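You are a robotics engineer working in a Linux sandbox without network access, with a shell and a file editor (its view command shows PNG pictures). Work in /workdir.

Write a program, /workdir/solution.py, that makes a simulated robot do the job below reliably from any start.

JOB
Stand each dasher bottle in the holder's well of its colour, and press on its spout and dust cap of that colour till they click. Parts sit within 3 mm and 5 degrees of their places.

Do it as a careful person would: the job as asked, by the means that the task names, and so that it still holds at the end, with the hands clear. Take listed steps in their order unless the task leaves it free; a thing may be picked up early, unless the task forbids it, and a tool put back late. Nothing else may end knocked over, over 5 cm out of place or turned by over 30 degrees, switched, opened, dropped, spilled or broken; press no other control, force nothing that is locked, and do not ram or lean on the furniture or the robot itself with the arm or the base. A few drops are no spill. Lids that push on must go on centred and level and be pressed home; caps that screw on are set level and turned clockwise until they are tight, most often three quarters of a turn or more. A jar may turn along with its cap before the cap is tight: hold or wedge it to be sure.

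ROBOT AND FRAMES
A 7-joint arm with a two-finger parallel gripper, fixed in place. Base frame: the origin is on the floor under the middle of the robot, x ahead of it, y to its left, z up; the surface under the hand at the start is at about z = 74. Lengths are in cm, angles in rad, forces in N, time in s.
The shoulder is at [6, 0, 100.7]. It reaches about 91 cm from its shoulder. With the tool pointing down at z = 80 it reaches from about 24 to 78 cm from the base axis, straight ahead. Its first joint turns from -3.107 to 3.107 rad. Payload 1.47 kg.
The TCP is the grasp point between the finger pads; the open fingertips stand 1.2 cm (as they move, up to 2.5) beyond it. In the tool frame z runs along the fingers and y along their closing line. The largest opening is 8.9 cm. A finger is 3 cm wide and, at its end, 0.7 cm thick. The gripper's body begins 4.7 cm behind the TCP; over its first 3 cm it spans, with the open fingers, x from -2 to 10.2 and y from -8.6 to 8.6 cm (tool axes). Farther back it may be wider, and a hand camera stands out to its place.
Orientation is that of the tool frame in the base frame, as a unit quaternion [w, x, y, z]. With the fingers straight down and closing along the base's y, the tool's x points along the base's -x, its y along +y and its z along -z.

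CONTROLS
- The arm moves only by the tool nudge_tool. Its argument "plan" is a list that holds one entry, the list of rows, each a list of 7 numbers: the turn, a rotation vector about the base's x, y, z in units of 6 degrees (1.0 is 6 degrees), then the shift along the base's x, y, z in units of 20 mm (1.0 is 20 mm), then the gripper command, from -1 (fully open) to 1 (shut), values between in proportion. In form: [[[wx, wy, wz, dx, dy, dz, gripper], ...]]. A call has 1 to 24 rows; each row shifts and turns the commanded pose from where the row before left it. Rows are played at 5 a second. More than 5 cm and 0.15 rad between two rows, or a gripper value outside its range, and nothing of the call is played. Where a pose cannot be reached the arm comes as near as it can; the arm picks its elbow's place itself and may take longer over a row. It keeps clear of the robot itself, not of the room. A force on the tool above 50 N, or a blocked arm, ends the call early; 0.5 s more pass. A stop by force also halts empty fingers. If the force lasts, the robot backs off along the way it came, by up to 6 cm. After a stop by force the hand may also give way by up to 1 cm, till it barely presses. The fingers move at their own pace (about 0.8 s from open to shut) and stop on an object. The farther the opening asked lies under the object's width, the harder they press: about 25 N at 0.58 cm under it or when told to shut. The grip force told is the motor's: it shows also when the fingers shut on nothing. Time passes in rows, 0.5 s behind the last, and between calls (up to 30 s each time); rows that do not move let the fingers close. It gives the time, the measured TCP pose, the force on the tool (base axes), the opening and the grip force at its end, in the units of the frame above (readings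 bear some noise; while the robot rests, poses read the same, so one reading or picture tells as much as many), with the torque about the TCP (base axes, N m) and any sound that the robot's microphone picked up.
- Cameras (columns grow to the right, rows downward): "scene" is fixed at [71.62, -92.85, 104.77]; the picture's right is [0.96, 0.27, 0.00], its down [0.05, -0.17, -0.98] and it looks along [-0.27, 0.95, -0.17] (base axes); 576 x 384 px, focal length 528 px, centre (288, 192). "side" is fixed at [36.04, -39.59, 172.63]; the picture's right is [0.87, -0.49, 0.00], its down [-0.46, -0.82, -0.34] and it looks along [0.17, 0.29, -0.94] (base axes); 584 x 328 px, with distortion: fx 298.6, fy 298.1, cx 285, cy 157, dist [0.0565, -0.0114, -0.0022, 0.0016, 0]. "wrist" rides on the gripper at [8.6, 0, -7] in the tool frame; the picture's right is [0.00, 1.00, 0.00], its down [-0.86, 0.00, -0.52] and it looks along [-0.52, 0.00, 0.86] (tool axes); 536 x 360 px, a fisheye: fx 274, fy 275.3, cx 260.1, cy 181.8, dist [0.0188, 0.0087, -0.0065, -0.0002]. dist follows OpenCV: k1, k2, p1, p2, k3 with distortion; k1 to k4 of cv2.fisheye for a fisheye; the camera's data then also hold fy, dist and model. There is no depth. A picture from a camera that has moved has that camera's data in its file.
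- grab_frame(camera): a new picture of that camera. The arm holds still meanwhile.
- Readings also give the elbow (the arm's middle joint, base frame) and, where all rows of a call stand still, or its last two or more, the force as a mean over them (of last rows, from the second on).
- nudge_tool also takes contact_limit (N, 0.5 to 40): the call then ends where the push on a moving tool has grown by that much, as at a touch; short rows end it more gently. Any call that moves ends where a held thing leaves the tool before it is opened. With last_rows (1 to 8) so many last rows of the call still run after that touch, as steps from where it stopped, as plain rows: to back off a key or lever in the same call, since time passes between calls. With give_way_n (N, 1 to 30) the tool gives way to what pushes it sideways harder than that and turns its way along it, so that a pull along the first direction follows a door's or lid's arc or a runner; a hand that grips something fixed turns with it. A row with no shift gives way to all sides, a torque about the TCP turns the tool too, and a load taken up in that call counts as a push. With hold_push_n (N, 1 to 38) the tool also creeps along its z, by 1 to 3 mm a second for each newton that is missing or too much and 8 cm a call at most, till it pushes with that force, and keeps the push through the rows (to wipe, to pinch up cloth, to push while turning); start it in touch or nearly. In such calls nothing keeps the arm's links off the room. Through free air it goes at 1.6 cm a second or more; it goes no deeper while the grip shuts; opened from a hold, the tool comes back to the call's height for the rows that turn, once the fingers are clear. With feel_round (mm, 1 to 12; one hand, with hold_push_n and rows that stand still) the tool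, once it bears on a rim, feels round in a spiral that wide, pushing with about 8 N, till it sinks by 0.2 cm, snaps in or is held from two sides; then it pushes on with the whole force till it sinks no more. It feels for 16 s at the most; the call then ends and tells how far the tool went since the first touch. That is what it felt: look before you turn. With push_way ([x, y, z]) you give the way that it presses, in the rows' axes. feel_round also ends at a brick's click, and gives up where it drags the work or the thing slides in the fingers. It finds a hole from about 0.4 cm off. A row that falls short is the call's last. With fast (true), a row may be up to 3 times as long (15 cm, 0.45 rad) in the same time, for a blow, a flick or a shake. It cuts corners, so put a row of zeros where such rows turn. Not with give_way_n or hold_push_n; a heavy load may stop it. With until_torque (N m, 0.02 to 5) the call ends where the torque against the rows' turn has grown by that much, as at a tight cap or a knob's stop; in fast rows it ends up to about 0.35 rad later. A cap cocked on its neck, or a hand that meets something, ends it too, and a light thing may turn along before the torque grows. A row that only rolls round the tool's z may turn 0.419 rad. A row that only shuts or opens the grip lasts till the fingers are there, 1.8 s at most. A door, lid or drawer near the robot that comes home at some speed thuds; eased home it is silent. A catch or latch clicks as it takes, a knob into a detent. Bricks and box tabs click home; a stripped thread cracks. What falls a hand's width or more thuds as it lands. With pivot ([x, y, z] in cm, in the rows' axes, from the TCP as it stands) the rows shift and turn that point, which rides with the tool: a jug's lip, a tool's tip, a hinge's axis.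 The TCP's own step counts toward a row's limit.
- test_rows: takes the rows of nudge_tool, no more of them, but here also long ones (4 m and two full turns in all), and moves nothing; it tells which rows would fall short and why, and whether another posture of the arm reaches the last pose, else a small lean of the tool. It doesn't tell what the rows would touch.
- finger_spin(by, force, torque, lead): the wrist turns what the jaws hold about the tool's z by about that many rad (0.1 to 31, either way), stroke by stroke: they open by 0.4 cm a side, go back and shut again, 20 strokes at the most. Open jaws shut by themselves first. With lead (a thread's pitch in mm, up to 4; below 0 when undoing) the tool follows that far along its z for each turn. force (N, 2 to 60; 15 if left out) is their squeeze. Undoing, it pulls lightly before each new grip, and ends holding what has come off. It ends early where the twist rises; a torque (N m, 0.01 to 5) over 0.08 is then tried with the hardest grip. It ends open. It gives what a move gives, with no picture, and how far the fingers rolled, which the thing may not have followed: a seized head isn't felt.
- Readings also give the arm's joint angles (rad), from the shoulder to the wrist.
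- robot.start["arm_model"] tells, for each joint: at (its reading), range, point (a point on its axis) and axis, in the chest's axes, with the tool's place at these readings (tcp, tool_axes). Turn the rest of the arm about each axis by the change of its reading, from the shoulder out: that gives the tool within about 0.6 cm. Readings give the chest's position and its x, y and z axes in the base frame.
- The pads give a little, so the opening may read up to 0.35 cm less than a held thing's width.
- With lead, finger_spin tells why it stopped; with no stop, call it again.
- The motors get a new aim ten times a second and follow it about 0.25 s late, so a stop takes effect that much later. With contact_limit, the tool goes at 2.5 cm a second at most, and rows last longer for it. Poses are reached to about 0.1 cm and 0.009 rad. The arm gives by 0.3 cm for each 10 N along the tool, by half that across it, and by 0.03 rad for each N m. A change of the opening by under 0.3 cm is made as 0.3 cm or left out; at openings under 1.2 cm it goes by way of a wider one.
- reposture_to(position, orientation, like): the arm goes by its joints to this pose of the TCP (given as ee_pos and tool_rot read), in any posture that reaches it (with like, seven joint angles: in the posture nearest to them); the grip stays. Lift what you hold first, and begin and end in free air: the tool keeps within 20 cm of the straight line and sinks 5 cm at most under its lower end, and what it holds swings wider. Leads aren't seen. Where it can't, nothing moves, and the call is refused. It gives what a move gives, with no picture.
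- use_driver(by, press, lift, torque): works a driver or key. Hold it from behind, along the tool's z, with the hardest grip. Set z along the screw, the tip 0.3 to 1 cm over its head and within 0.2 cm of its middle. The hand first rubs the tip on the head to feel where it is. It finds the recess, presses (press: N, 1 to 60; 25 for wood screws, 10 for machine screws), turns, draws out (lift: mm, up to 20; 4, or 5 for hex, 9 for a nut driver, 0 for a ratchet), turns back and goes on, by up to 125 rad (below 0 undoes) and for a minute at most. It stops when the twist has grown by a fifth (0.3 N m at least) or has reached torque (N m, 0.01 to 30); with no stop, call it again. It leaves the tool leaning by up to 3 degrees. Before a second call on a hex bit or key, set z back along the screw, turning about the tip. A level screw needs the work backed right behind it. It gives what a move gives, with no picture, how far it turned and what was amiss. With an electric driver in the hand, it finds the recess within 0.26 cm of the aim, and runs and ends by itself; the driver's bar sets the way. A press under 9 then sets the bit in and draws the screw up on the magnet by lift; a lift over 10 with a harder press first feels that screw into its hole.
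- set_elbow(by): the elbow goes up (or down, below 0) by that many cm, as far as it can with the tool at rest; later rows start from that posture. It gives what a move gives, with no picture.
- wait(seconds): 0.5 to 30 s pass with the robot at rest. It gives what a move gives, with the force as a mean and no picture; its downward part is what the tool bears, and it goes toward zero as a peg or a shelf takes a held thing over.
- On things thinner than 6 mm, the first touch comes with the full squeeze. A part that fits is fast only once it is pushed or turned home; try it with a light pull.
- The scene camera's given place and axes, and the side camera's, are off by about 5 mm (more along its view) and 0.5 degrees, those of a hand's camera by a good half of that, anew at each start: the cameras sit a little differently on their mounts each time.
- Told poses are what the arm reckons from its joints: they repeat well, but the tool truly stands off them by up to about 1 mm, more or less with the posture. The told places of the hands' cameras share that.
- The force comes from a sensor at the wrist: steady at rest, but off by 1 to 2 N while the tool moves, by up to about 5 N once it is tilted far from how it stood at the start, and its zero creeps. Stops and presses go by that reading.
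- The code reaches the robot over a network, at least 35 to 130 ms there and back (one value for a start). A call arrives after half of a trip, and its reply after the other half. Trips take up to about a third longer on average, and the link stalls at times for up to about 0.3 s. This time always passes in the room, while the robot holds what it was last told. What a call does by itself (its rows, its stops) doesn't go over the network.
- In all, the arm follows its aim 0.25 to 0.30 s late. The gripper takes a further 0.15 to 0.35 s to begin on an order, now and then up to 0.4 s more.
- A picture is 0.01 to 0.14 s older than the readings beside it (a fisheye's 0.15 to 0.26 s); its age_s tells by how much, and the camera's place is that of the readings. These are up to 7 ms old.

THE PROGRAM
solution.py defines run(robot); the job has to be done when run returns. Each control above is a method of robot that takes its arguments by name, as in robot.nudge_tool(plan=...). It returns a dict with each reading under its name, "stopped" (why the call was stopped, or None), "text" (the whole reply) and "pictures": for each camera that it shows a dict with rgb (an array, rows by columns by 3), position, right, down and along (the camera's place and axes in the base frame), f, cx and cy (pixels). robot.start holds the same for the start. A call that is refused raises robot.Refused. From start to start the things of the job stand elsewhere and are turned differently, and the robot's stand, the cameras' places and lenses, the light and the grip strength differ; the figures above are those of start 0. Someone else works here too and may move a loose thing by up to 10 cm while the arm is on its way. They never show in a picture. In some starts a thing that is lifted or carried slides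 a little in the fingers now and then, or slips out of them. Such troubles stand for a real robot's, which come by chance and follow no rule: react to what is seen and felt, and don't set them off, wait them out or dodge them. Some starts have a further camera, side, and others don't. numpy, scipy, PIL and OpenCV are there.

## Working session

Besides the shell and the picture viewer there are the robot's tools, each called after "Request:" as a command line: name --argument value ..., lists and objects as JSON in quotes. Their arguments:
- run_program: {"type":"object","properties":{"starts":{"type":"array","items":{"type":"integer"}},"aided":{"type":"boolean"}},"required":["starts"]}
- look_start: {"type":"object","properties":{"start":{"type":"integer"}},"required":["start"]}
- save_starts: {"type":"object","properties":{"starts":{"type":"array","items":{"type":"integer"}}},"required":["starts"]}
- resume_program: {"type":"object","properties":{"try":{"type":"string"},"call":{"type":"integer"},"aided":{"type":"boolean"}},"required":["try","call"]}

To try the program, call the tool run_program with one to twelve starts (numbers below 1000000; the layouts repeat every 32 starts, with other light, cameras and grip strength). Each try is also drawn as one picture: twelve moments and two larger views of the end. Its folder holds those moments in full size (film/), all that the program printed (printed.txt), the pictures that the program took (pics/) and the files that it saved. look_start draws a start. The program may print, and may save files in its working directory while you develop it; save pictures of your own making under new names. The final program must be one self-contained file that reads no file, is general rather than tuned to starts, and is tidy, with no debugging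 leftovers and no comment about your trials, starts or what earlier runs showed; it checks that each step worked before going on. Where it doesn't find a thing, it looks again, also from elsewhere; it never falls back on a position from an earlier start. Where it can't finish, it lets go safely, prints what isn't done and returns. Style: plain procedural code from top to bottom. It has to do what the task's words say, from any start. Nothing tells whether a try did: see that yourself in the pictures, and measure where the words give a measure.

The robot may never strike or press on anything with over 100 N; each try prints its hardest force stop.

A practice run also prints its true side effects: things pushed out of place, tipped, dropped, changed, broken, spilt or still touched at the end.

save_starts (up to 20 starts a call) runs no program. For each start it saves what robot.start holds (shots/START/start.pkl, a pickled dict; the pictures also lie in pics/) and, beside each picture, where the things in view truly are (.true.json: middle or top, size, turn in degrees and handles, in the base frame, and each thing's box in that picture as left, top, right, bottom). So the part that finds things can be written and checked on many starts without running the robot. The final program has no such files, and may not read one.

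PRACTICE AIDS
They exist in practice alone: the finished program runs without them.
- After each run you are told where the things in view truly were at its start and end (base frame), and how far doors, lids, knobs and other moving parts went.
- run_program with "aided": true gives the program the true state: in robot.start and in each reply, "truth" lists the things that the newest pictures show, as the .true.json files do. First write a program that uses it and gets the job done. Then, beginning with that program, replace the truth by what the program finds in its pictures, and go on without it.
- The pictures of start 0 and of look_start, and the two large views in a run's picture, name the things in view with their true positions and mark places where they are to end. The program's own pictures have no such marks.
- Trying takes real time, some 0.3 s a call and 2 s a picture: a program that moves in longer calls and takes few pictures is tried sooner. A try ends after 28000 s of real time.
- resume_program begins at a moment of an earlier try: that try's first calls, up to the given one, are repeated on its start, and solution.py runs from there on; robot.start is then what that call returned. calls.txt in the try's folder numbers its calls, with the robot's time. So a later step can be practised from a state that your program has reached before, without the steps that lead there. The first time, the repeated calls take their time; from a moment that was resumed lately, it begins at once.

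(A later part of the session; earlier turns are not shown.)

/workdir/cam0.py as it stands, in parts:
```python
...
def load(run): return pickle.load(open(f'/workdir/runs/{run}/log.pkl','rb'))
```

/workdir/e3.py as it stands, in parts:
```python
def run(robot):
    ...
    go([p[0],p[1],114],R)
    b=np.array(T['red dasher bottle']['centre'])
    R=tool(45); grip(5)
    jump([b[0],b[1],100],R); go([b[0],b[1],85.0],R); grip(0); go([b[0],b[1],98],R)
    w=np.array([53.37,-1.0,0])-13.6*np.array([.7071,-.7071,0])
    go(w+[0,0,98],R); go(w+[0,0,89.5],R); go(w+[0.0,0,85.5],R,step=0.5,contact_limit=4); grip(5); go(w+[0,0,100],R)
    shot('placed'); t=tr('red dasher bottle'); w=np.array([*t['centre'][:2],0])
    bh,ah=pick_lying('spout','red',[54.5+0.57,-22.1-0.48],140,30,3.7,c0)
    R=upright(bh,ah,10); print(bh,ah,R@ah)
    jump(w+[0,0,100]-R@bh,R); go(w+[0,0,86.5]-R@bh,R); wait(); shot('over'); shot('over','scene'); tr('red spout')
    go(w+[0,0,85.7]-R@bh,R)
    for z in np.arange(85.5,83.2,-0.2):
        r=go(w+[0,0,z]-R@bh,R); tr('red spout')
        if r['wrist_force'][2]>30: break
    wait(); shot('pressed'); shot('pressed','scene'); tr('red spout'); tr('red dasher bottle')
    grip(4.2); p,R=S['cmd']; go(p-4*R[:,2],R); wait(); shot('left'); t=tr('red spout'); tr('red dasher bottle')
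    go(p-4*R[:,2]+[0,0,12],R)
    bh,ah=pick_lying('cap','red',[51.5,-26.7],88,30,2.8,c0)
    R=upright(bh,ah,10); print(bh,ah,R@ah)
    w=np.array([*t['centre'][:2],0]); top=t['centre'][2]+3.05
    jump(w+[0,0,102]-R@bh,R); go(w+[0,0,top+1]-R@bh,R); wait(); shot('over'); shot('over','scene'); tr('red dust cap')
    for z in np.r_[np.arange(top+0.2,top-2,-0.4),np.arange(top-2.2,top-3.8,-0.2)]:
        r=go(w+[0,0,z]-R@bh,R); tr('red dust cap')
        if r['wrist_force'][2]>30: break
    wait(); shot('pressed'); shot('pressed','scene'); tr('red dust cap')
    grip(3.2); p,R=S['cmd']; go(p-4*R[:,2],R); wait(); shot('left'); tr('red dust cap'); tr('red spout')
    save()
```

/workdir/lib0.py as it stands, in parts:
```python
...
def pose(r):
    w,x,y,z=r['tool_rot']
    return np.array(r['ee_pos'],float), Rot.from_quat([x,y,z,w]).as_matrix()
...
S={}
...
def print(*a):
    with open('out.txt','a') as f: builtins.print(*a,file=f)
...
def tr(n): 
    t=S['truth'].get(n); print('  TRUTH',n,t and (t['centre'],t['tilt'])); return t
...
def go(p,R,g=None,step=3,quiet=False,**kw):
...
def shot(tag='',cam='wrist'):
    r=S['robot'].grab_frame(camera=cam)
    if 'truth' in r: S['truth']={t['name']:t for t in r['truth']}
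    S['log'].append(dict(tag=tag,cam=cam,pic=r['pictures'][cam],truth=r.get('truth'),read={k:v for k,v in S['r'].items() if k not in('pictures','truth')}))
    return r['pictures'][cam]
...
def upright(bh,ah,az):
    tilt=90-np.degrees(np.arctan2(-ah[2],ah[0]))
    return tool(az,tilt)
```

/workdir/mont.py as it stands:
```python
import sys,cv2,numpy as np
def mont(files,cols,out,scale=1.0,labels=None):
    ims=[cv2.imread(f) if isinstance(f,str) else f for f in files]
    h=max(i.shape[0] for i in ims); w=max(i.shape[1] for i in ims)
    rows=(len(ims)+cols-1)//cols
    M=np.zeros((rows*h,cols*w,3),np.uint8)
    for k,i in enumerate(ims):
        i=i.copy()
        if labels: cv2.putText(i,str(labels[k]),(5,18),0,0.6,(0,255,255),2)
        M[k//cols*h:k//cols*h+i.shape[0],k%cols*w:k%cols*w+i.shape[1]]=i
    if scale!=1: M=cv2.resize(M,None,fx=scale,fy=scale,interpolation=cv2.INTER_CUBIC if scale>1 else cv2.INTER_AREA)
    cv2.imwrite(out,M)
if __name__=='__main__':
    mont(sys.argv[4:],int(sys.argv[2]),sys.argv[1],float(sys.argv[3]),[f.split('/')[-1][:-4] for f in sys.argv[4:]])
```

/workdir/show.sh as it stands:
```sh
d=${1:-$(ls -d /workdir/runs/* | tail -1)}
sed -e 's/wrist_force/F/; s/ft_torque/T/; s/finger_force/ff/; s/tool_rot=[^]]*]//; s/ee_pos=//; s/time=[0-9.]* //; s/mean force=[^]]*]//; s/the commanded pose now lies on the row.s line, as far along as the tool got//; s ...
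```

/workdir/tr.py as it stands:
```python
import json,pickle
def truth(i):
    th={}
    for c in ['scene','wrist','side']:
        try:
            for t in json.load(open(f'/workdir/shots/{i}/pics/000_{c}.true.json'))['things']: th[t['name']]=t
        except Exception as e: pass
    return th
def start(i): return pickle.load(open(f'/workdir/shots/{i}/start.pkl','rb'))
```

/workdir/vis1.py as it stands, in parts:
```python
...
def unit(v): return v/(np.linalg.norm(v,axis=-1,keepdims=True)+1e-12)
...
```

```bash
cd /workdir; sh show.sh | tail -n +12 | cut -c1-200
```

```text
  TRUTH red dasher bottle ([43.7, 8.6, 80.2], 0)
ROWS {} [43.7, 8.64, 100.03]  F=[0.0, 0.1, 0.3]  T=[0.0, 0.0, 0.0] opening=4.16 ff=0.0
JUMP [ 54.04 -21.72  95.1 ] [-0.43 -0.05  0.02  2.35 -0.4   0.37 -2.52] real 1.3 [54.03, -21.67, 95.11]  F=[-0.4, -0.2, -0.2] T=[0.01, -0.07, 0.02] opening=4.16 ff=0.1
GO [ 52.13 -20.11  81.43] [52.2, -20.18, 81.5]  F=[0.3, -0.9, -0.3] T=[0.08, 0.01, 0.02] opening=4.16 ff=0.1
FIT [ 56.7  -24.13  75.3 ] [-0.77  0.63 -0.  ] 0.4765380933457315
GO [ 53.31 -21.34  78.4 ] [53.35, -21.37, 78.41]  F=[0.2, -0.4, 0.2] T=[0.06, 0.01, 0.01] opening=4.16 ff=0.1
GO [ 53.89 -21.82  77.1 ] [53.96, -21.87, 77.12]  F=[-0.6, -0.5, -0.2] T=[0.06, -0.1, 0.06] opening=4.16 ff=0.1
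ROWS {} [53.95, -21.87, 77.14]  F=[-0.6, -0.3, 0.0]  T=[0.04, -0.09, 0.05] opening=2.57 ff=24.7
  TRUTH red spout ([54.4, -22.2, 75.3], 91)
GO [ 53.89 -21.82  99.1 ] [53.92, -21.78, 99.13]  F=[0.1, 0.0, 0.0] T=[0.01, 0.0, -0.01] opening=2.57 ff=24.9
  TRUTH red spout ([54.4, -22.2, 97.2], 91)
[-2.25  0.    3.38] [ 0.87  0.   -0.5 ] [ 0. -0.  1.]
JUMP [ 41.92   8.29 103.64] [ 0.17 -0.95 -0.18  3.06 -0.86 -0.02  0.68] real 3.4 [41.93, 8.32, 103.65]  F=[-0.1, -0.2, -0.1] T=[0.02, -0.01, 0.01] opening=2.57 ff=24.9
GO [41.92  8.29 90.14] [41.88, 8.33, 90.17]  F=[-0.4, -0.3, -0.3] T=[0.04, -0.03, 0.04] opening=2.57 ff=25.4
  TRUTH red spout ([43.6, 8.7, 89.5], 1)
GO [41.92  8.29 89.34] [41.91, 8.38, 89.37]  F=[-0.3, -0.5, 0.2] T=[0.03, 0.0, 0.05] opening=2.57 ff=25.1
GO [41.92  8.29 89.14] [41.92, 8.22, 89.11]  F=[-0.4, -0.5, 0.0] T=[0.04, -0.02, 0.06] opening=2.57 ff=24.7
  TRUTH red spout ([43.7, 8.6, 88.4], 1)
GO [41.92  8.29 88.94] [41.94, 8.31, 88.97]  F=[0.1, -0.7, 0.2] T=[0.04, -0.04, 0.05] opening=2.57 ff=24.8
  TRUTH red spout ([43.7, 8.7, 88.2], 1)
GO [41.92  8.29 88.74] [41.91, 8.33, 88.77]  F=[0.0, -0.2, -0.4] T=[0.01, -0.07, -0.01] opening=2.57 ff=24.5
  TRUTH red spout ([43.6, 8.7, 88.1], 1)
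GO [41.92  8.29 88.54] [41.91, 8.3, 88.55]  F=[0.0, -0.6, -0.2] T=[0.04, -0.04, 0.05] opening=2.57 ff=25.1
  TRUTH red spout ([43.6, 8.7, 87.8], 1)
GO [41.92  8.29 88.34] [41.92, 8.32, 88.35]  F=[0.0, -0.9, 0.0] T=[0.05, -0.01, 0.09] opening=2.57 ff=24.8
  TRUTH red spout ([43.6, 8.7, 87.6], 1)
GO [41.92  8.29 88.14] [41.9, 8.34, 88.16]  F=[-0.2, -0.7, 0.0] T=[0.04, -0.04, 0.05] opening=2.57 ff=24.8
  TRUTH red spout ([43.6, 8.7, 87.4], 1)
GO [41.92  8.29 87.94] [41.89, 8.33, 87.93]  F=[0.4, -0.7, -0.3] T=[0.04, -0.04, 0.06] opening=2.57 ff=24.5
  TRUTH red spout ([43.6, 8.7, 87.2], 1)
GO [41.92  8.29 87.74] [41.95, 8.29, 87.71]  F=[0.0, -0.9, -0.5] T=[0.06, -0.06, 0.09] opening=2.57 ff=24.9
  TRUTH red spout ([43.7, 8.7, 87.0], 1)
GO [41.92  8.29 87.54] [42.0, 8.29, 87.69]  F=[-0.7, -0.5, 3.4] T=[0.05, -0.1, 0.05] opening=2.57 ff=24.8
  TRUTH red spout ([43.7, 8.6, 87.0], 1)
GO [41.92  8.29 87.34] [42.0, 8.26, 87.67]  F=[-0.7, -0.1, 6.1] T=[0.09, -0.16, 0.08] opening=2.57 ff=24.4
  TRUTH red spout ([43.7, 8.6, 87.0], 1)
GO [41.92  8.29 87.14] [42.01, 8.28, 87.56]  F=[-1.2, -1.3, 9.2] T=[-0.01, -0.2, 0.03] opening=2.57 ff=25.2 heard=snap
  TRUTH red spout ([43.8, 8.6, 86.9], 0)
GO [41.92  8.29 86.94] [42.04, 8.27, 87.56]  F=[-2.9, -1.6, 14.9] T=[0.01, -0.18, 0.07] opening=2.57 ff=24.9
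  TRUTH red spout ([43.8, 8.6, 86.9], 0)
  TRUTH red spout ([43.8, 8.6, 86.9], 0)
  TRUTH red dasher bottle ([43.7, 8.6, 80.3], 0)
ROWS {} [42.04, 8.29, 87.56]  F=[-0.5, -0.2, -0.1]  T=[0.03, -0.06, 0.02] opening=4.22 ff=0.1
GO [38.51  7.69 88.94] [38.53, 7.65, 88.99]  F=[0.0, -0.4, -0.4] T=[0.05, -0.06, 0.05] opening=4.22 ff=0.1
  TRUTH red spout ([43.7, 8.7, 86.9], 0)
  TRUTH red dasher bottle ([43.7, 8.7, 80.2], 0)
GO [ 38.51   7.69 100.94] [38.56, 7.68, 100.92]  F=[-0.2, -0.4, 0.0] T=[0.03, -0.02, 0.03] opening=4.22 ff=0.2
ROWS {} [38.54, 7.7, 100.91]  F=[-0.3, -0.5, -0.2]  T=[0.05, -0.06, 0.05] opening=3.23 ff=0.1
JUMP [ 51.53 -25.75  95.11] [-0.34  0.09 -0.01  2.07 -0.64  0.92 -1.5 ] real 2.0 [51.52, -25.72, 95.12]  F=[0.1, -0.1, -0.2] T=[0.02, 0.01, -0.01] opening=3.23 ff=0.1
GO [ 51.62 -23.25  81.44] [51.62, -23.28, 81.44]  F=[-0.1, -0.2, -0.1] T=[0.03, -0.02, 0.01] opening=3.23 ff=0.0
FIT [ 51.27 -28.66  74.95] [ 0.04  1.   -0.07] 0.730905507573226
GO [ 51.4  -25.17  78.41] [51.39, -25.17, 78.44]  F=[-0.3, -0.4, -0.2] T=[0.05, -0.05, 0.03] opening=3.23 ff=0.0
GO [ 51.37 -25.92  77.11] [51.4, -25.97, 77.1]  F=[0.0, -0.4, -0.3] T=[0.05, -0.01, 0.0] opening=3.23 ff=0.0
ROWS {} [51.39, -25.93, 77.11]  F=[-0.2, -0.5, -0.1]  T=[0.07, -0.03, 0.01] opening=1.58 ff=25.1
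  TRUTH red dust cap ([51.4, -26.6, 74.8], 93)
GO [ 51.37 -25.92  99.11] [51.33, -25.91, 99.16]  F=[0.3, -0.4, 0.1] T=[0.07, 0.03, -0.02] opening=1.58 ff=24.6
  TRUTH red dust cap ([51.3, -26.6, 96.8], 93)
[-1.29 -0.    3.25] [ 0.9  -0.   -0.44] [-0.  0.  1.]
JUMP [ 41.38   8.29 104.58] [ 0.08 -0.96 -0.18  3.06 -1.12 -0.12  0.9 ] real 3.4 [41.35, 8.27, 104.56]  F=[-0.4, -0.3, -0.4] T=[0.04, -0.08, 0.03] opening=1.58 ff=25.2
GO [41.38  8.29 93.53] [41.4, 8.33, 93.59]  F=[-0.1, -0.7, 0.6] T=[0.04, 0.06, 0.1] opening=1.58 ff=25.2
  TRUTH red dust cap ([43.5, 8.8, 92.9], 2)
GO [41.38  8.29 92.73] [41.37, 8.31, 92.76]  F=[-0.5, -0.3, -0.1] T=[0.03, -0.05, 0.02] opening=1.58 ff=25.3
  TRUTH red dust cap ([43.6, 8.7, 92.1], 2)
GO [41.38  8.29 92.33] [41.34, 8.33, 92.35]  F=[-0.5, -0.2, -0.3] T=[0.02, -0.08, 0.01] opening=1.58 ff=25.1
  TRUTH red dust cap ([43.5, 8.8, 91.7], 2)
GO [41.38  8.29 91.93] [41.37, 8.33, 91.93]  F=[-0.5, -0.4, 0.1] T=[0.03, -0.02, 0.04] opening=1.58 ff=24.9
  TRUTH red dust cap ([43.5, 8.8, 91.3], 2)
GO [41.38  8.29 91.53] [41.38, 8.32, 91.5]  F=[-0.1, -0.5, -0.4] T=[0.04, -0.07, 0.06] opening=1.58 ff=25.2
  TRUTH red dust cap ([43.6, 8.8, 90.8], 2)
GO [41.38  8.29 91.13] [41.36, 8.28, 91.16]  F=[-0.1, -0.3, 0.0] T=[0.03, -0.02, 0.03] opening=1.58 ff=25.3
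  TRUTH red dust cap ([43.6, 8.7, 90.5], 2)
GO [41.38  8.29 90.73] [41.4, 8.32, 90.74]  F=[0.1, -0.4, -0.3] T=[0.04, -0.03, 0.04] opening=1.58 ff=24.9
  TRUTH red dust cap ([43.6, 8.8, 90.0], 2)
GO [41.38  8.29 90.33] [41.43, 8.31, 90.4]  F=[0.2, -0.7, -0.2] T=[0.05, -0.06, 0.09] opening=1.58 ff=25.0
  TRUTH red dust cap ([43.6, 8.7, 89.7], 2)
GO [41.38  8.29 90.13] [41.35, 8.29, 90.13]  F=[-0.2, -0.3, -0.3] T=[0.03, -0.08, 0.02] opening=1.58 ff=24.9
  TRUTH red dust cap ([43.5, 8.7, 89.5], 2)
GO [41.38  8.29 89.93] [41.41, 8.26, 89.93]  F=[0.1, -0.2, 0.1] T=[0.02, -0.01, 0.02] opening=1.58 ff=24.5
  TRUTH red dust cap ([43.6, 8.7, 89.2], 2)
GO [41.38  8.29 89.73] [41.38, 8.29, 89.79]  F=[0.3, -0.5, 0.0] T=[0.04, -0.02, 0.07] opening=1.58 ff=24.7
  TRUTH red dust cap ([43.6, 8.7, 89.1], 2)
GO [41.38  8.29 89.53] [41.4, 8.32, 89.58]  F=[0.1, -0.7, -0.1] T=[0.05, -0.03, 0.08] opening=1.58 ff=24.3
  TRUTH red dust cap ([43.6, 8.7, 88.9], 2)
GO [41.38  8.29 89.33] [41.43, 8.27, 89.42]  F=[0.4, -0.7, 1.6] T=[0.08, -0.14, 0.08] opening=1.58 ff=25.1
  TRUTH red dust cap ([43.6, 8.7, 88.7], 2)
GO [41.38  8.29 89.13] [41.49, 8.26, 89.37]  F=[-0.3, -0.2, 6.3] T=[0.07, -0.2, 0.04] opening=1.58 ff=25.3
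  TRUTH red dust cap ([43.7, 8.7, 88.7], 2)
GO [41.38  8.29 88.93] [41.5, 8.27, 89.31]  F=[0.5, 0.1, 7.3] T=[0.09, -0.16, 0.0] opening=1.58 ff=24.6 heard=snap
  TRUTH red dust cap ([43.7, 8.7, 88.6], 2)
  TRUTH red dust cap ([43.7, 8.7, 88.6], 2)
ROWS {} [41.46, 8.27, 89.31]  F=[0.0, -0.3, -0.1]  T=[0.03, -0.02, 0.04] opening=3.2 ff=0.1
GO [37.83  7.67 90.68] [39.17, 7.92, 90.05]  F=[-0.4, -0.7, -0.2] T=[0.06, -0.06, 0.08] opening=3.2 ff=0.1 out of reach, approached as far as the arm can=row 2 (row 2: the arm would meet the robot's b
  TRUTH red dust cap ([43.7, 8.6, 88.6], 0)
  TRUTH red spout ([43.7, 8.6, 86.9], 0)
```

```bash
cd /workdir; python3 - <<'E'
s=open('e3.py').read()
s=s.replace("R=upright(bh,ah,10)","R=upright(bh,ah,45)")
s=s.replace("""    go(w+[0,0,85.7]-R@bh,R)
""","""    def probe(w,z0,z1,name,offs):
        for d,o in offs:
            v=unit(R[:,d]*[1,1,0])*o
            go(w+v+[0,0,z0]-R@bh,R,quiet=True); t0=S['truth']; shot(); a=np.array(S['truth'][name]['centre'])-S['truth']['red dasher bottle']['centre']
            r=go(w+v+[0,0,z1]-R@bh,R,step=0.2,contact_limit=4,quiet=True)
            p,_=pose(r); shot()
            print('PROBE',d,o,'true off',a[:2],'base z',round((p+R@bh)[2],2),r['wrist_force'],S['truth'][name]['centre'],S['truth'][name]['tilt'],S['truth']['red dasher bottle']['centre'],S['truth']['red dasher bottle']['tilt'],r.get('heard'))
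            go(w+v+[0,0,z0]-R@bh,R,quiet=True)
            if o>0.15:
                go(w+[0,0,z0]-R@bh,R,quiet=True)
    probe(w,86.0,84.4,'red spout',[(2,0.15),(2,-0.15),(1,0.15),(1,-0.15),(2,0.25),(2,-0.25),(1,0.25),(1,-0.25),(2,0.35),(1,0.35),(2,-0.45),(1,-0.45)])
    shot(); w=np.array([*S['truth']['red dasher bottle']['centre'][:2],0])
    go(w+[0,0,85.7]-R@bh,R)
""")
s=s.replace("""    for z in np.arange(85.5,83.2,-0.2):
        r=go(w+[0,0,z]-R@bh,R); tr('red spout')
        if r['wrist_force'][2]>30: break
""","""    go(w+[0,0,83]-R@bh,R,step=0.2,contact_limit=4); go(w+[0,0,83]-R@bh,R,step=0.1,contact_limit=12)
""")
s=s.replace("""    for z in np.r_[np.arange(top+0.2,top-2,-0.4),np.arange(top-2.2,top-3.8,-0.2)]:
        r=go(w+[0,0,z]-R@bh,R); tr('red dust cap')
        if r['wrist_force'][2]>30: break
""","""    probe(w,top+0.5,top-2.5,'red dust cap',[(2,0.15),(2,-0.15),(1,0.15),(1,-0.15),(2,0.25),(2,-0.25),(1,0.25),(1,-0.25),(2,0.35),(1,0.35),(2,-0.45),(1,-0.45)])
    shot(); w=np.array([*S['truth']['red dasher bottle']['centre'][:2],0])
    go(w+[0,0,top+0.5]-R@bh,R); go(w+[0,0,86]-R@bh,R,step=0.2,contact_limit=4); go(w+[0,0,86]-R@bh,R,step=0.1,contact_limit=12)
""")
open('e4.py','w').write(s)
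E
cat vis1.py lib0.py e4.py > solution.py; P=runs/006_start0/pics; python3 - <<'E'
from cam0 import *
from mont import mont
L=[l for l in load('006_start0') if l['cam']=='wrist' and l['tag'] in('hover','shut','over','pressed','left')][:9]
mont([l['pic']['rgb'][:,:,::-1] for l in L],3,'v/a.png',1.15,[l['tag'] for l in L])
E
```

```text
(no output)
```

Request:
run_program --starts '[0]' --aided true

```text
start 0: the program ran to its end; ended at 203 s after 203 calls; force stops 0; side effects: none; picture: runs/007_start0/film.png
truly, at the start (base frame, cm): red dasher bottle middle [57.0, 20.8, 79.2], turned 177.0 degrees; yellow dasher bottle middle [35.8, 5.4, 79.2], turned 53.0 degrees; green dasher bottle middle [54.1, 10.1, 79.2], turned -30.0 degrees; blue dasher bottle middle [62.9, 15.6, 79.2], turned -136.0 degrees; purple dasher bottle middle [69.9, -1.0, 79.2], turned -55.0 degrees; red spout middle [54.5, -22.1, 75.3], turned -137.0 degrees; red dust cap middle [51.5, -26.7, 74.8], turned 88.0 degrees; yellow spout middle [81.7, -5.7, 75.3], turned -121.0 degrees; yellow dust cap middle [31.5, -1.1, 74.8], turned 70.0 degrees; green spout middle [67.6, -21.0, 75.3], turned -148.0 degrees; green dust cap middle [34.4, -7.7, 74.8], turned 170.0 degrees; blue spout middle [78.3, -8.8, 75.3], turned -8.0 degrees; blue dust cap middle [46.8, -22.3, 74.8], turned -58.0 degrees; purple spout middle [43.7, -15.1, 75.3], turned 154.0 degrees; purple dust cap middle [35.9, -13.7, 74.8], turned -78.0 degrees; spout block middle [46.8, -7.6, 75.3], turned -45.0 degrees
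truly, at the end (base frame, cm): red dasher bottle middle [43.7, 8.5, 80.2], turned 175.0 degrees; yellow dasher bottle middle [35.8, 5.4, 79.2], turned 53.0 degrees; green dasher bottle middle [54.1, 10.1, 79.2], turned -30.0 degrees; blue dasher bottle middle [62.9, 15.6, 79.2], turned -136.0 degrees; purple dasher bottle middle [69.9, -1.0, 79.2], turned -55.0 degrees; red spout middle [43.7, 8.5, 86.9], turned -145.0 degrees; red dust cap middle [43.7, 8.5, 88.6], turned -117.0 degrees; yellow spout middle [81.7, -5.7, 75.3], turned -121.0 degrees; yellow dust cap middle [31.5, -1.1, 74.8], turned 70.0 degrees; green spout middle [67.6, -21.0, 75.3], turned -148.0 degrees; green dust cap middle [34.4, -7.7, 74.8], turned 170.0 degrees; blue spout middle [78.3, -8.8, 75.3], turned -8.0 degrees; blue dust cap middle [46.8, -22.3, 74.8], turned -58.0 degrees; purple spout middle [43.7, -15.1, 75.3], turned 154.0 degrees; purple dust cap middle [35.9, -13.7, 74.8], turned -78.0 degrees; spout block middle [46.8, -7.6, 75.3], turned -45.0 degrees
```

```bash
cd /workdir; sh show.sh | grep -E "PROBE|heard|stopped|REF|NO IK" | cut -c1-200
```

```text
GO [43.75  8.62 85.5 ] stopped=stopped in row 8: CONTACT;  [43.8, 8.64, 85.96]  F=[0.5, 0.0, 0.2] T=[0.02, 0.03, 0.0] opening=2.31 ff=25.3 stopped in row 8=the force on the tool changed by as much as 
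PROBE 2 0.15 true off [0.1 0.1] base z 84.4 [-0.1, -0.3, -0.1] [43.8, 8.7, 87.5] 2 [43.7, 8.6, 80.3] 1 None
PROBE 2 -0.15 true off [-0.1 -0.1] base z 84.42 [0.0, -0.3, -0.1] [43.7, 8.5, 87.5] 2 [43.7, 8.6, 80.3] 0 None
PROBE 1 0.15 true off [0.1 0. ] base z 84.4 [-0.1, -0.5, -0.6] [43.8, 8.5, 87.5] 2 [43.7, 8.5, 80.3] 0 None
PROBE 1 -0.15 true off [-0.1  0.2] base z 84.44 [0.1, -1.0, -0.2] [43.7, 8.7, 87.5] 2 [43.7, 8.6, 80.3] 1 None
PROBE 2 0.25 true off [0.2 0.3] base z 84.4 [-0.3, -0.8, -0.2] [43.9, 8.7, 87.4] 2 [43.8, 8.6, 80.3] 1 None
PROBE 2 -0.25 true off [-0.2 -0.2] base z 85.48 [-0.3, -0.7, 0.3] [43.6, 8.5, 88.5] 2 [43.7, 8.6, 80.2] 0 None
PROBE 1 0.25 true off [ 0.1 -0.2] base z 84.44 [-0.1, -0.3, -0.1] [43.8, 8.4, 87.5] 2 [43.7, 8.5, 80.3] 1 None
PROBE 1 -0.25 true off [-0.2  0.2] base z 85.49 [-0.5, -0.3, 0.4] [43.5, 8.7, 88.5] 1 [43.7, 8.6, 80.2] 0 None
PROBE 2 0.35 true off [0.2 0.3] base z 85.48 [0.1, -0.6, 0.1] [43.9, 8.8, 88.6] 1 [43.7, 8.6, 80.2] 0 None
PROBE 1 0.35 true off [ 0.2 -0.2] base z 84.42 [-0.4, -0.1, -0.4] [43.9, 8.4, 87.5] 1 [43.8, 8.5, 80.3] 1 None
PROBE 2 -0.45 true off [-0.4 -0.2] base z 85.52 [-0.1, -0.5, 0.0] [43.3, 8.3, 88.5] 1 [43.7, 8.5, 80.2] 0 None
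PROBE 1 -0.45 true off [-0.4  0.4] base z 85.51 [-0.2, -0.5, 0.2] [43.5, 8.9, 88.6] 1 [43.7, 8.6, 80.2] 0 None
GO [42.43  7.23 86.64] stopped=stopped in row 12: CONTACT;  [42.49, 7.26, 87.58]  F=[-0.2, -0.6, 0.3] T=[0.11, -0.1, 0.02] opening=2.57 ff=24.8 stopped in row 12=the force on the tool changed by as mu
GO [42.43  7.23 86.64] stopped=stopped in row 9: CONTACT;  [42.43, 7.21, 87.46]  F=[1.3, -0.3, -0.6] T=[0.12, -0.24, 0.01] opening=2.57 ff=24.6 heard=snap stopped in row 9=the force on the tool change
PROBE 2 0.15 true off [0.1 0. ] base z 87.42 [-0.2, -0.5, -0.1] [43.8, 8.5, 89.3] 1 [43.7, 8.5, 80.3] 0 None
PROBE 2 -0.15 true off [-0.1 -0.1] base z 87.5 [-0.1, -0.8, 0.0] [43.5, 8.3, 89.4] 1 [43.7, 8.5, 80.3] 1 None
PROBE 1 0.15 true off [ 0.1 -0.2] base z 87.47 [-0.1, -0.6, -0.2] [43.8, 8.4, 89.4] 1 [43.7, 8.5, 80.3] 1 None
PROBE 1 -0.15 true off [-0.2  0.1] base z 87.51 [0.0, -0.3, -0.3] [43.6, 8.6, 89.4] 1 [43.7, 8.5, 80.3] 0 None
PROBE 2 0.25 true off [0.1 0.1] base z 87.43 [-0.4, -0.3, -0.3] [43.8, 8.6, 89.3] 1 [43.7, 8.5, 80.3] 0 None
PROBE 2 -0.25 true off [-0.2 -0.2] base z 87.5 [0.0, -0.7, 0.1] [43.5, 8.3, 89.4] 1 [43.7, 8.4, 80.3] 1 None
PROBE 1 0.25 true off [ 0.1 -0.2] base z 87.44 [-0.4, -0.5, 0.0] [43.9, 8.3, 89.3] 1 [43.8, 8.4, 80.3] 1 None
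PROBE 1 -0.25 true off [-0.2  0.1] base z 87.47 [-0.3, -0.5, -0.2] [43.5, 8.6, 89.4] 1 [43.7, 8.5, 80.3] 1 None
PROBE 2 0.35 true off [0.2 0.2] base z 87.43 [-0.5, -0.3, 0.0] [43.9, 8.7, 89.3] 1 [43.8, 8.6, 80.3] 1 None
PROBE 1 0.35 true off [ 0.2 -0.3] base z 89.8 [-0.3, -0.6, 1.1] [43.9, 8.2, 91.7] 1 [43.7, 8.5, 80.2] 0 None
PROBE 2 -0.45 true off [-0.3 -0.4] base z 89.81 [-0.3, -0.4, 1.2] [43.4, 8.1, 91.7] 1 [43.7, 8.5, 80.3] 0 None
PROBE 1 -0.45 true off [-0.4  0.3] base z 89.82 [-0.3, -0.6, 0.9] [43.3, 8.8, 91.7] 1 [43.7, 8.5, 80.3] 0 None
GO [42.03  6.83 88.58] stopped=stopped in row 22: CONTACT;  [42.09, 6.88, 89.42]  F=[-0.7, -0.8, 1.5] T=[0.06, -0.02, 0.03] opening=1.58 ff=25.0 stopped in row 22=the force on the tool changed by as m
GO [42.03  6.83 88.58] stopped=stopped in row 9: CONTACT;  [42.08, 6.84, 89.31]  F=[-0.7, -0.5, 1.8] T=[0.03, 0.01, 0.02] opening=1.58 ff=24.8 heard=snap stopped in row 9=the force on the tool changed
```

View /workdir/v/a.png

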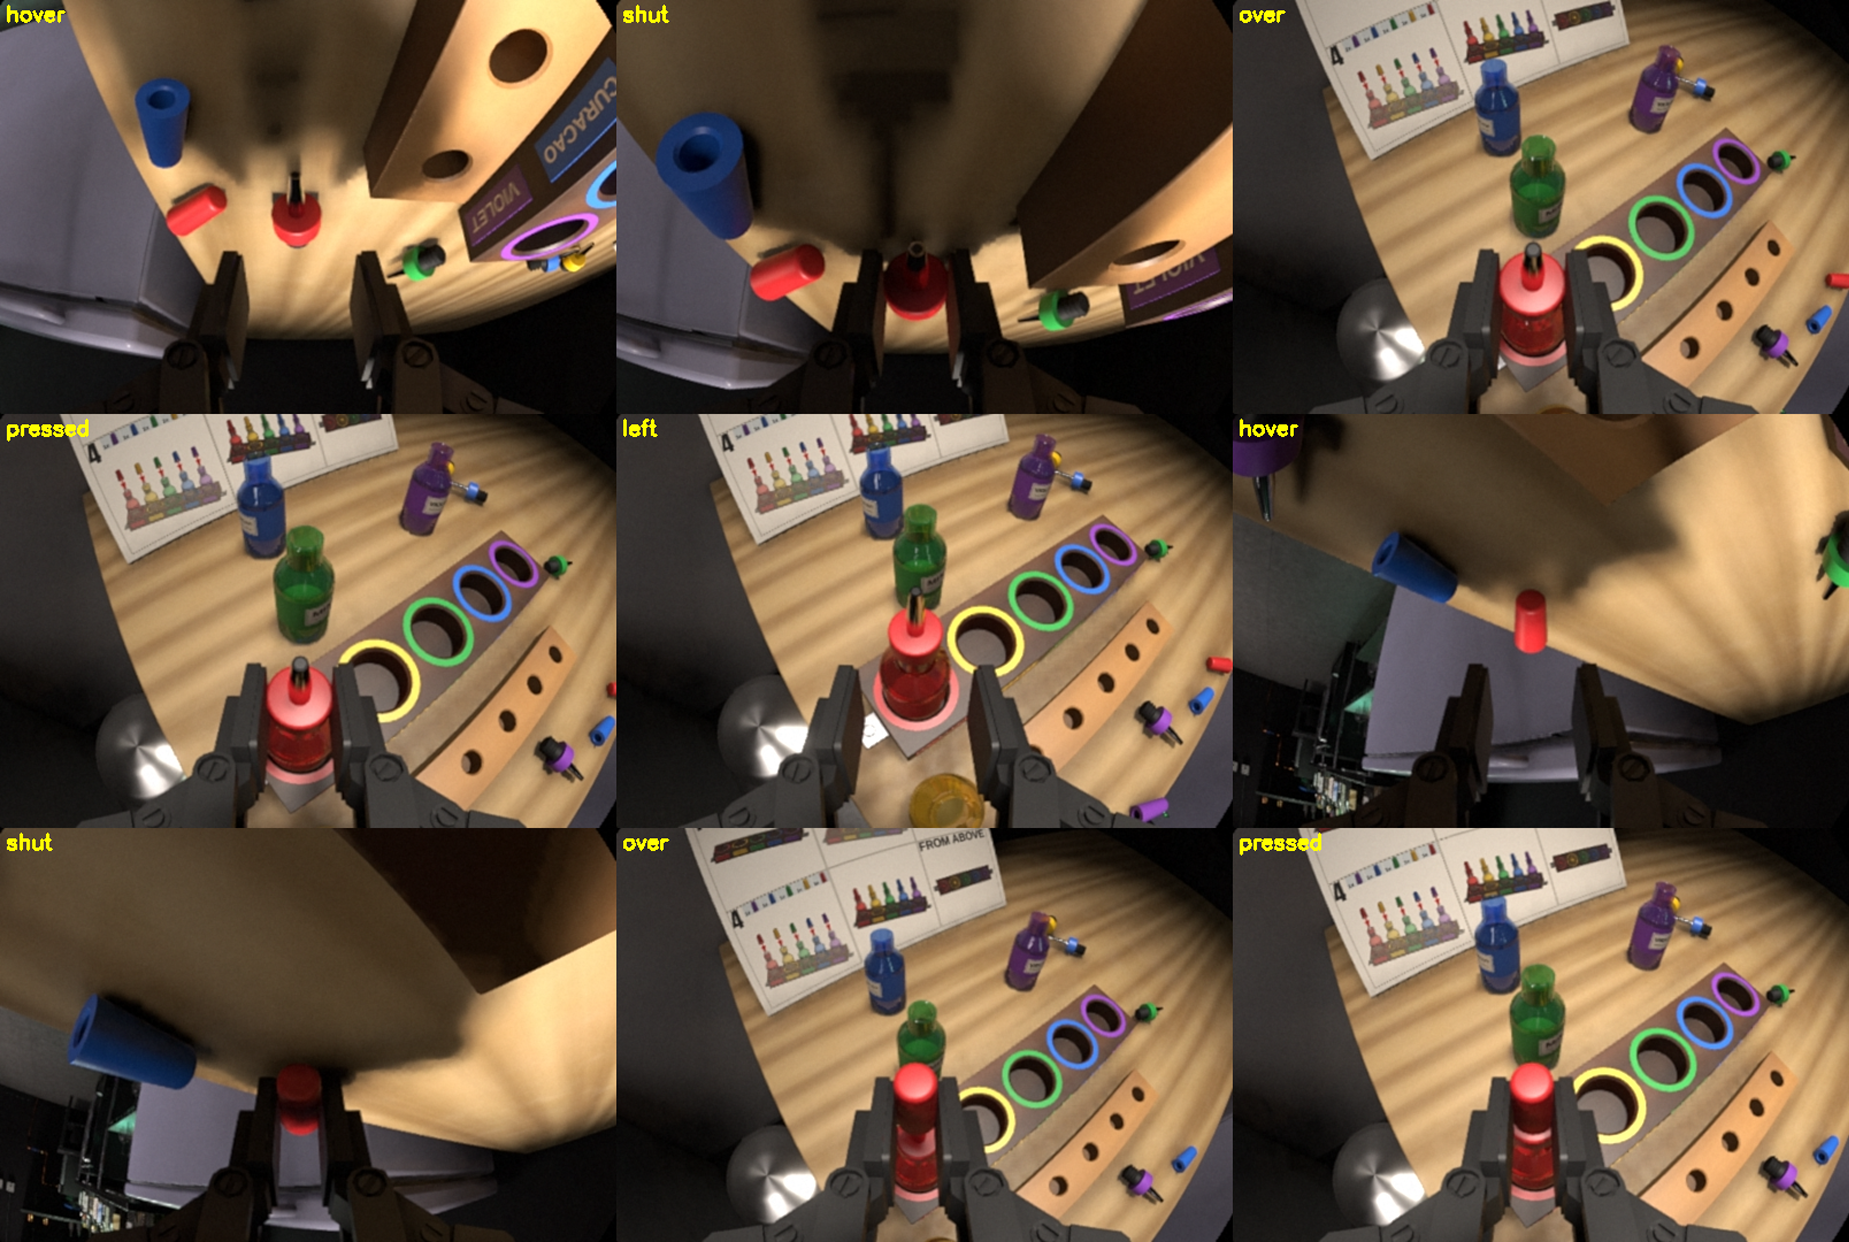

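```bash
cd /workdir; python3 - <<'E'
import cv2,numpy as np
from mont import mont
from tr import *
ims=[]
for i,c in ((3,'scene'),(7,'scene'),(4,'scene'),(11,'scene'),(12,'side'),(6,'side')):
    im=start(i)['pictures'][c]['rgb'][:,:,::-1]
    im=cv2.resize((255*(im/255.)**0.5).astype(np.uint8),None,fx=1.5,fy=1.5)
    for x in range(0,576,100): cv2.line(im,(int(x*1.5),0),(int(x*1.5),8),(0,255,255),2)
    ims.append(im)
mont(ims,2,'v/a.png')
E
```

```text
(no output)
```

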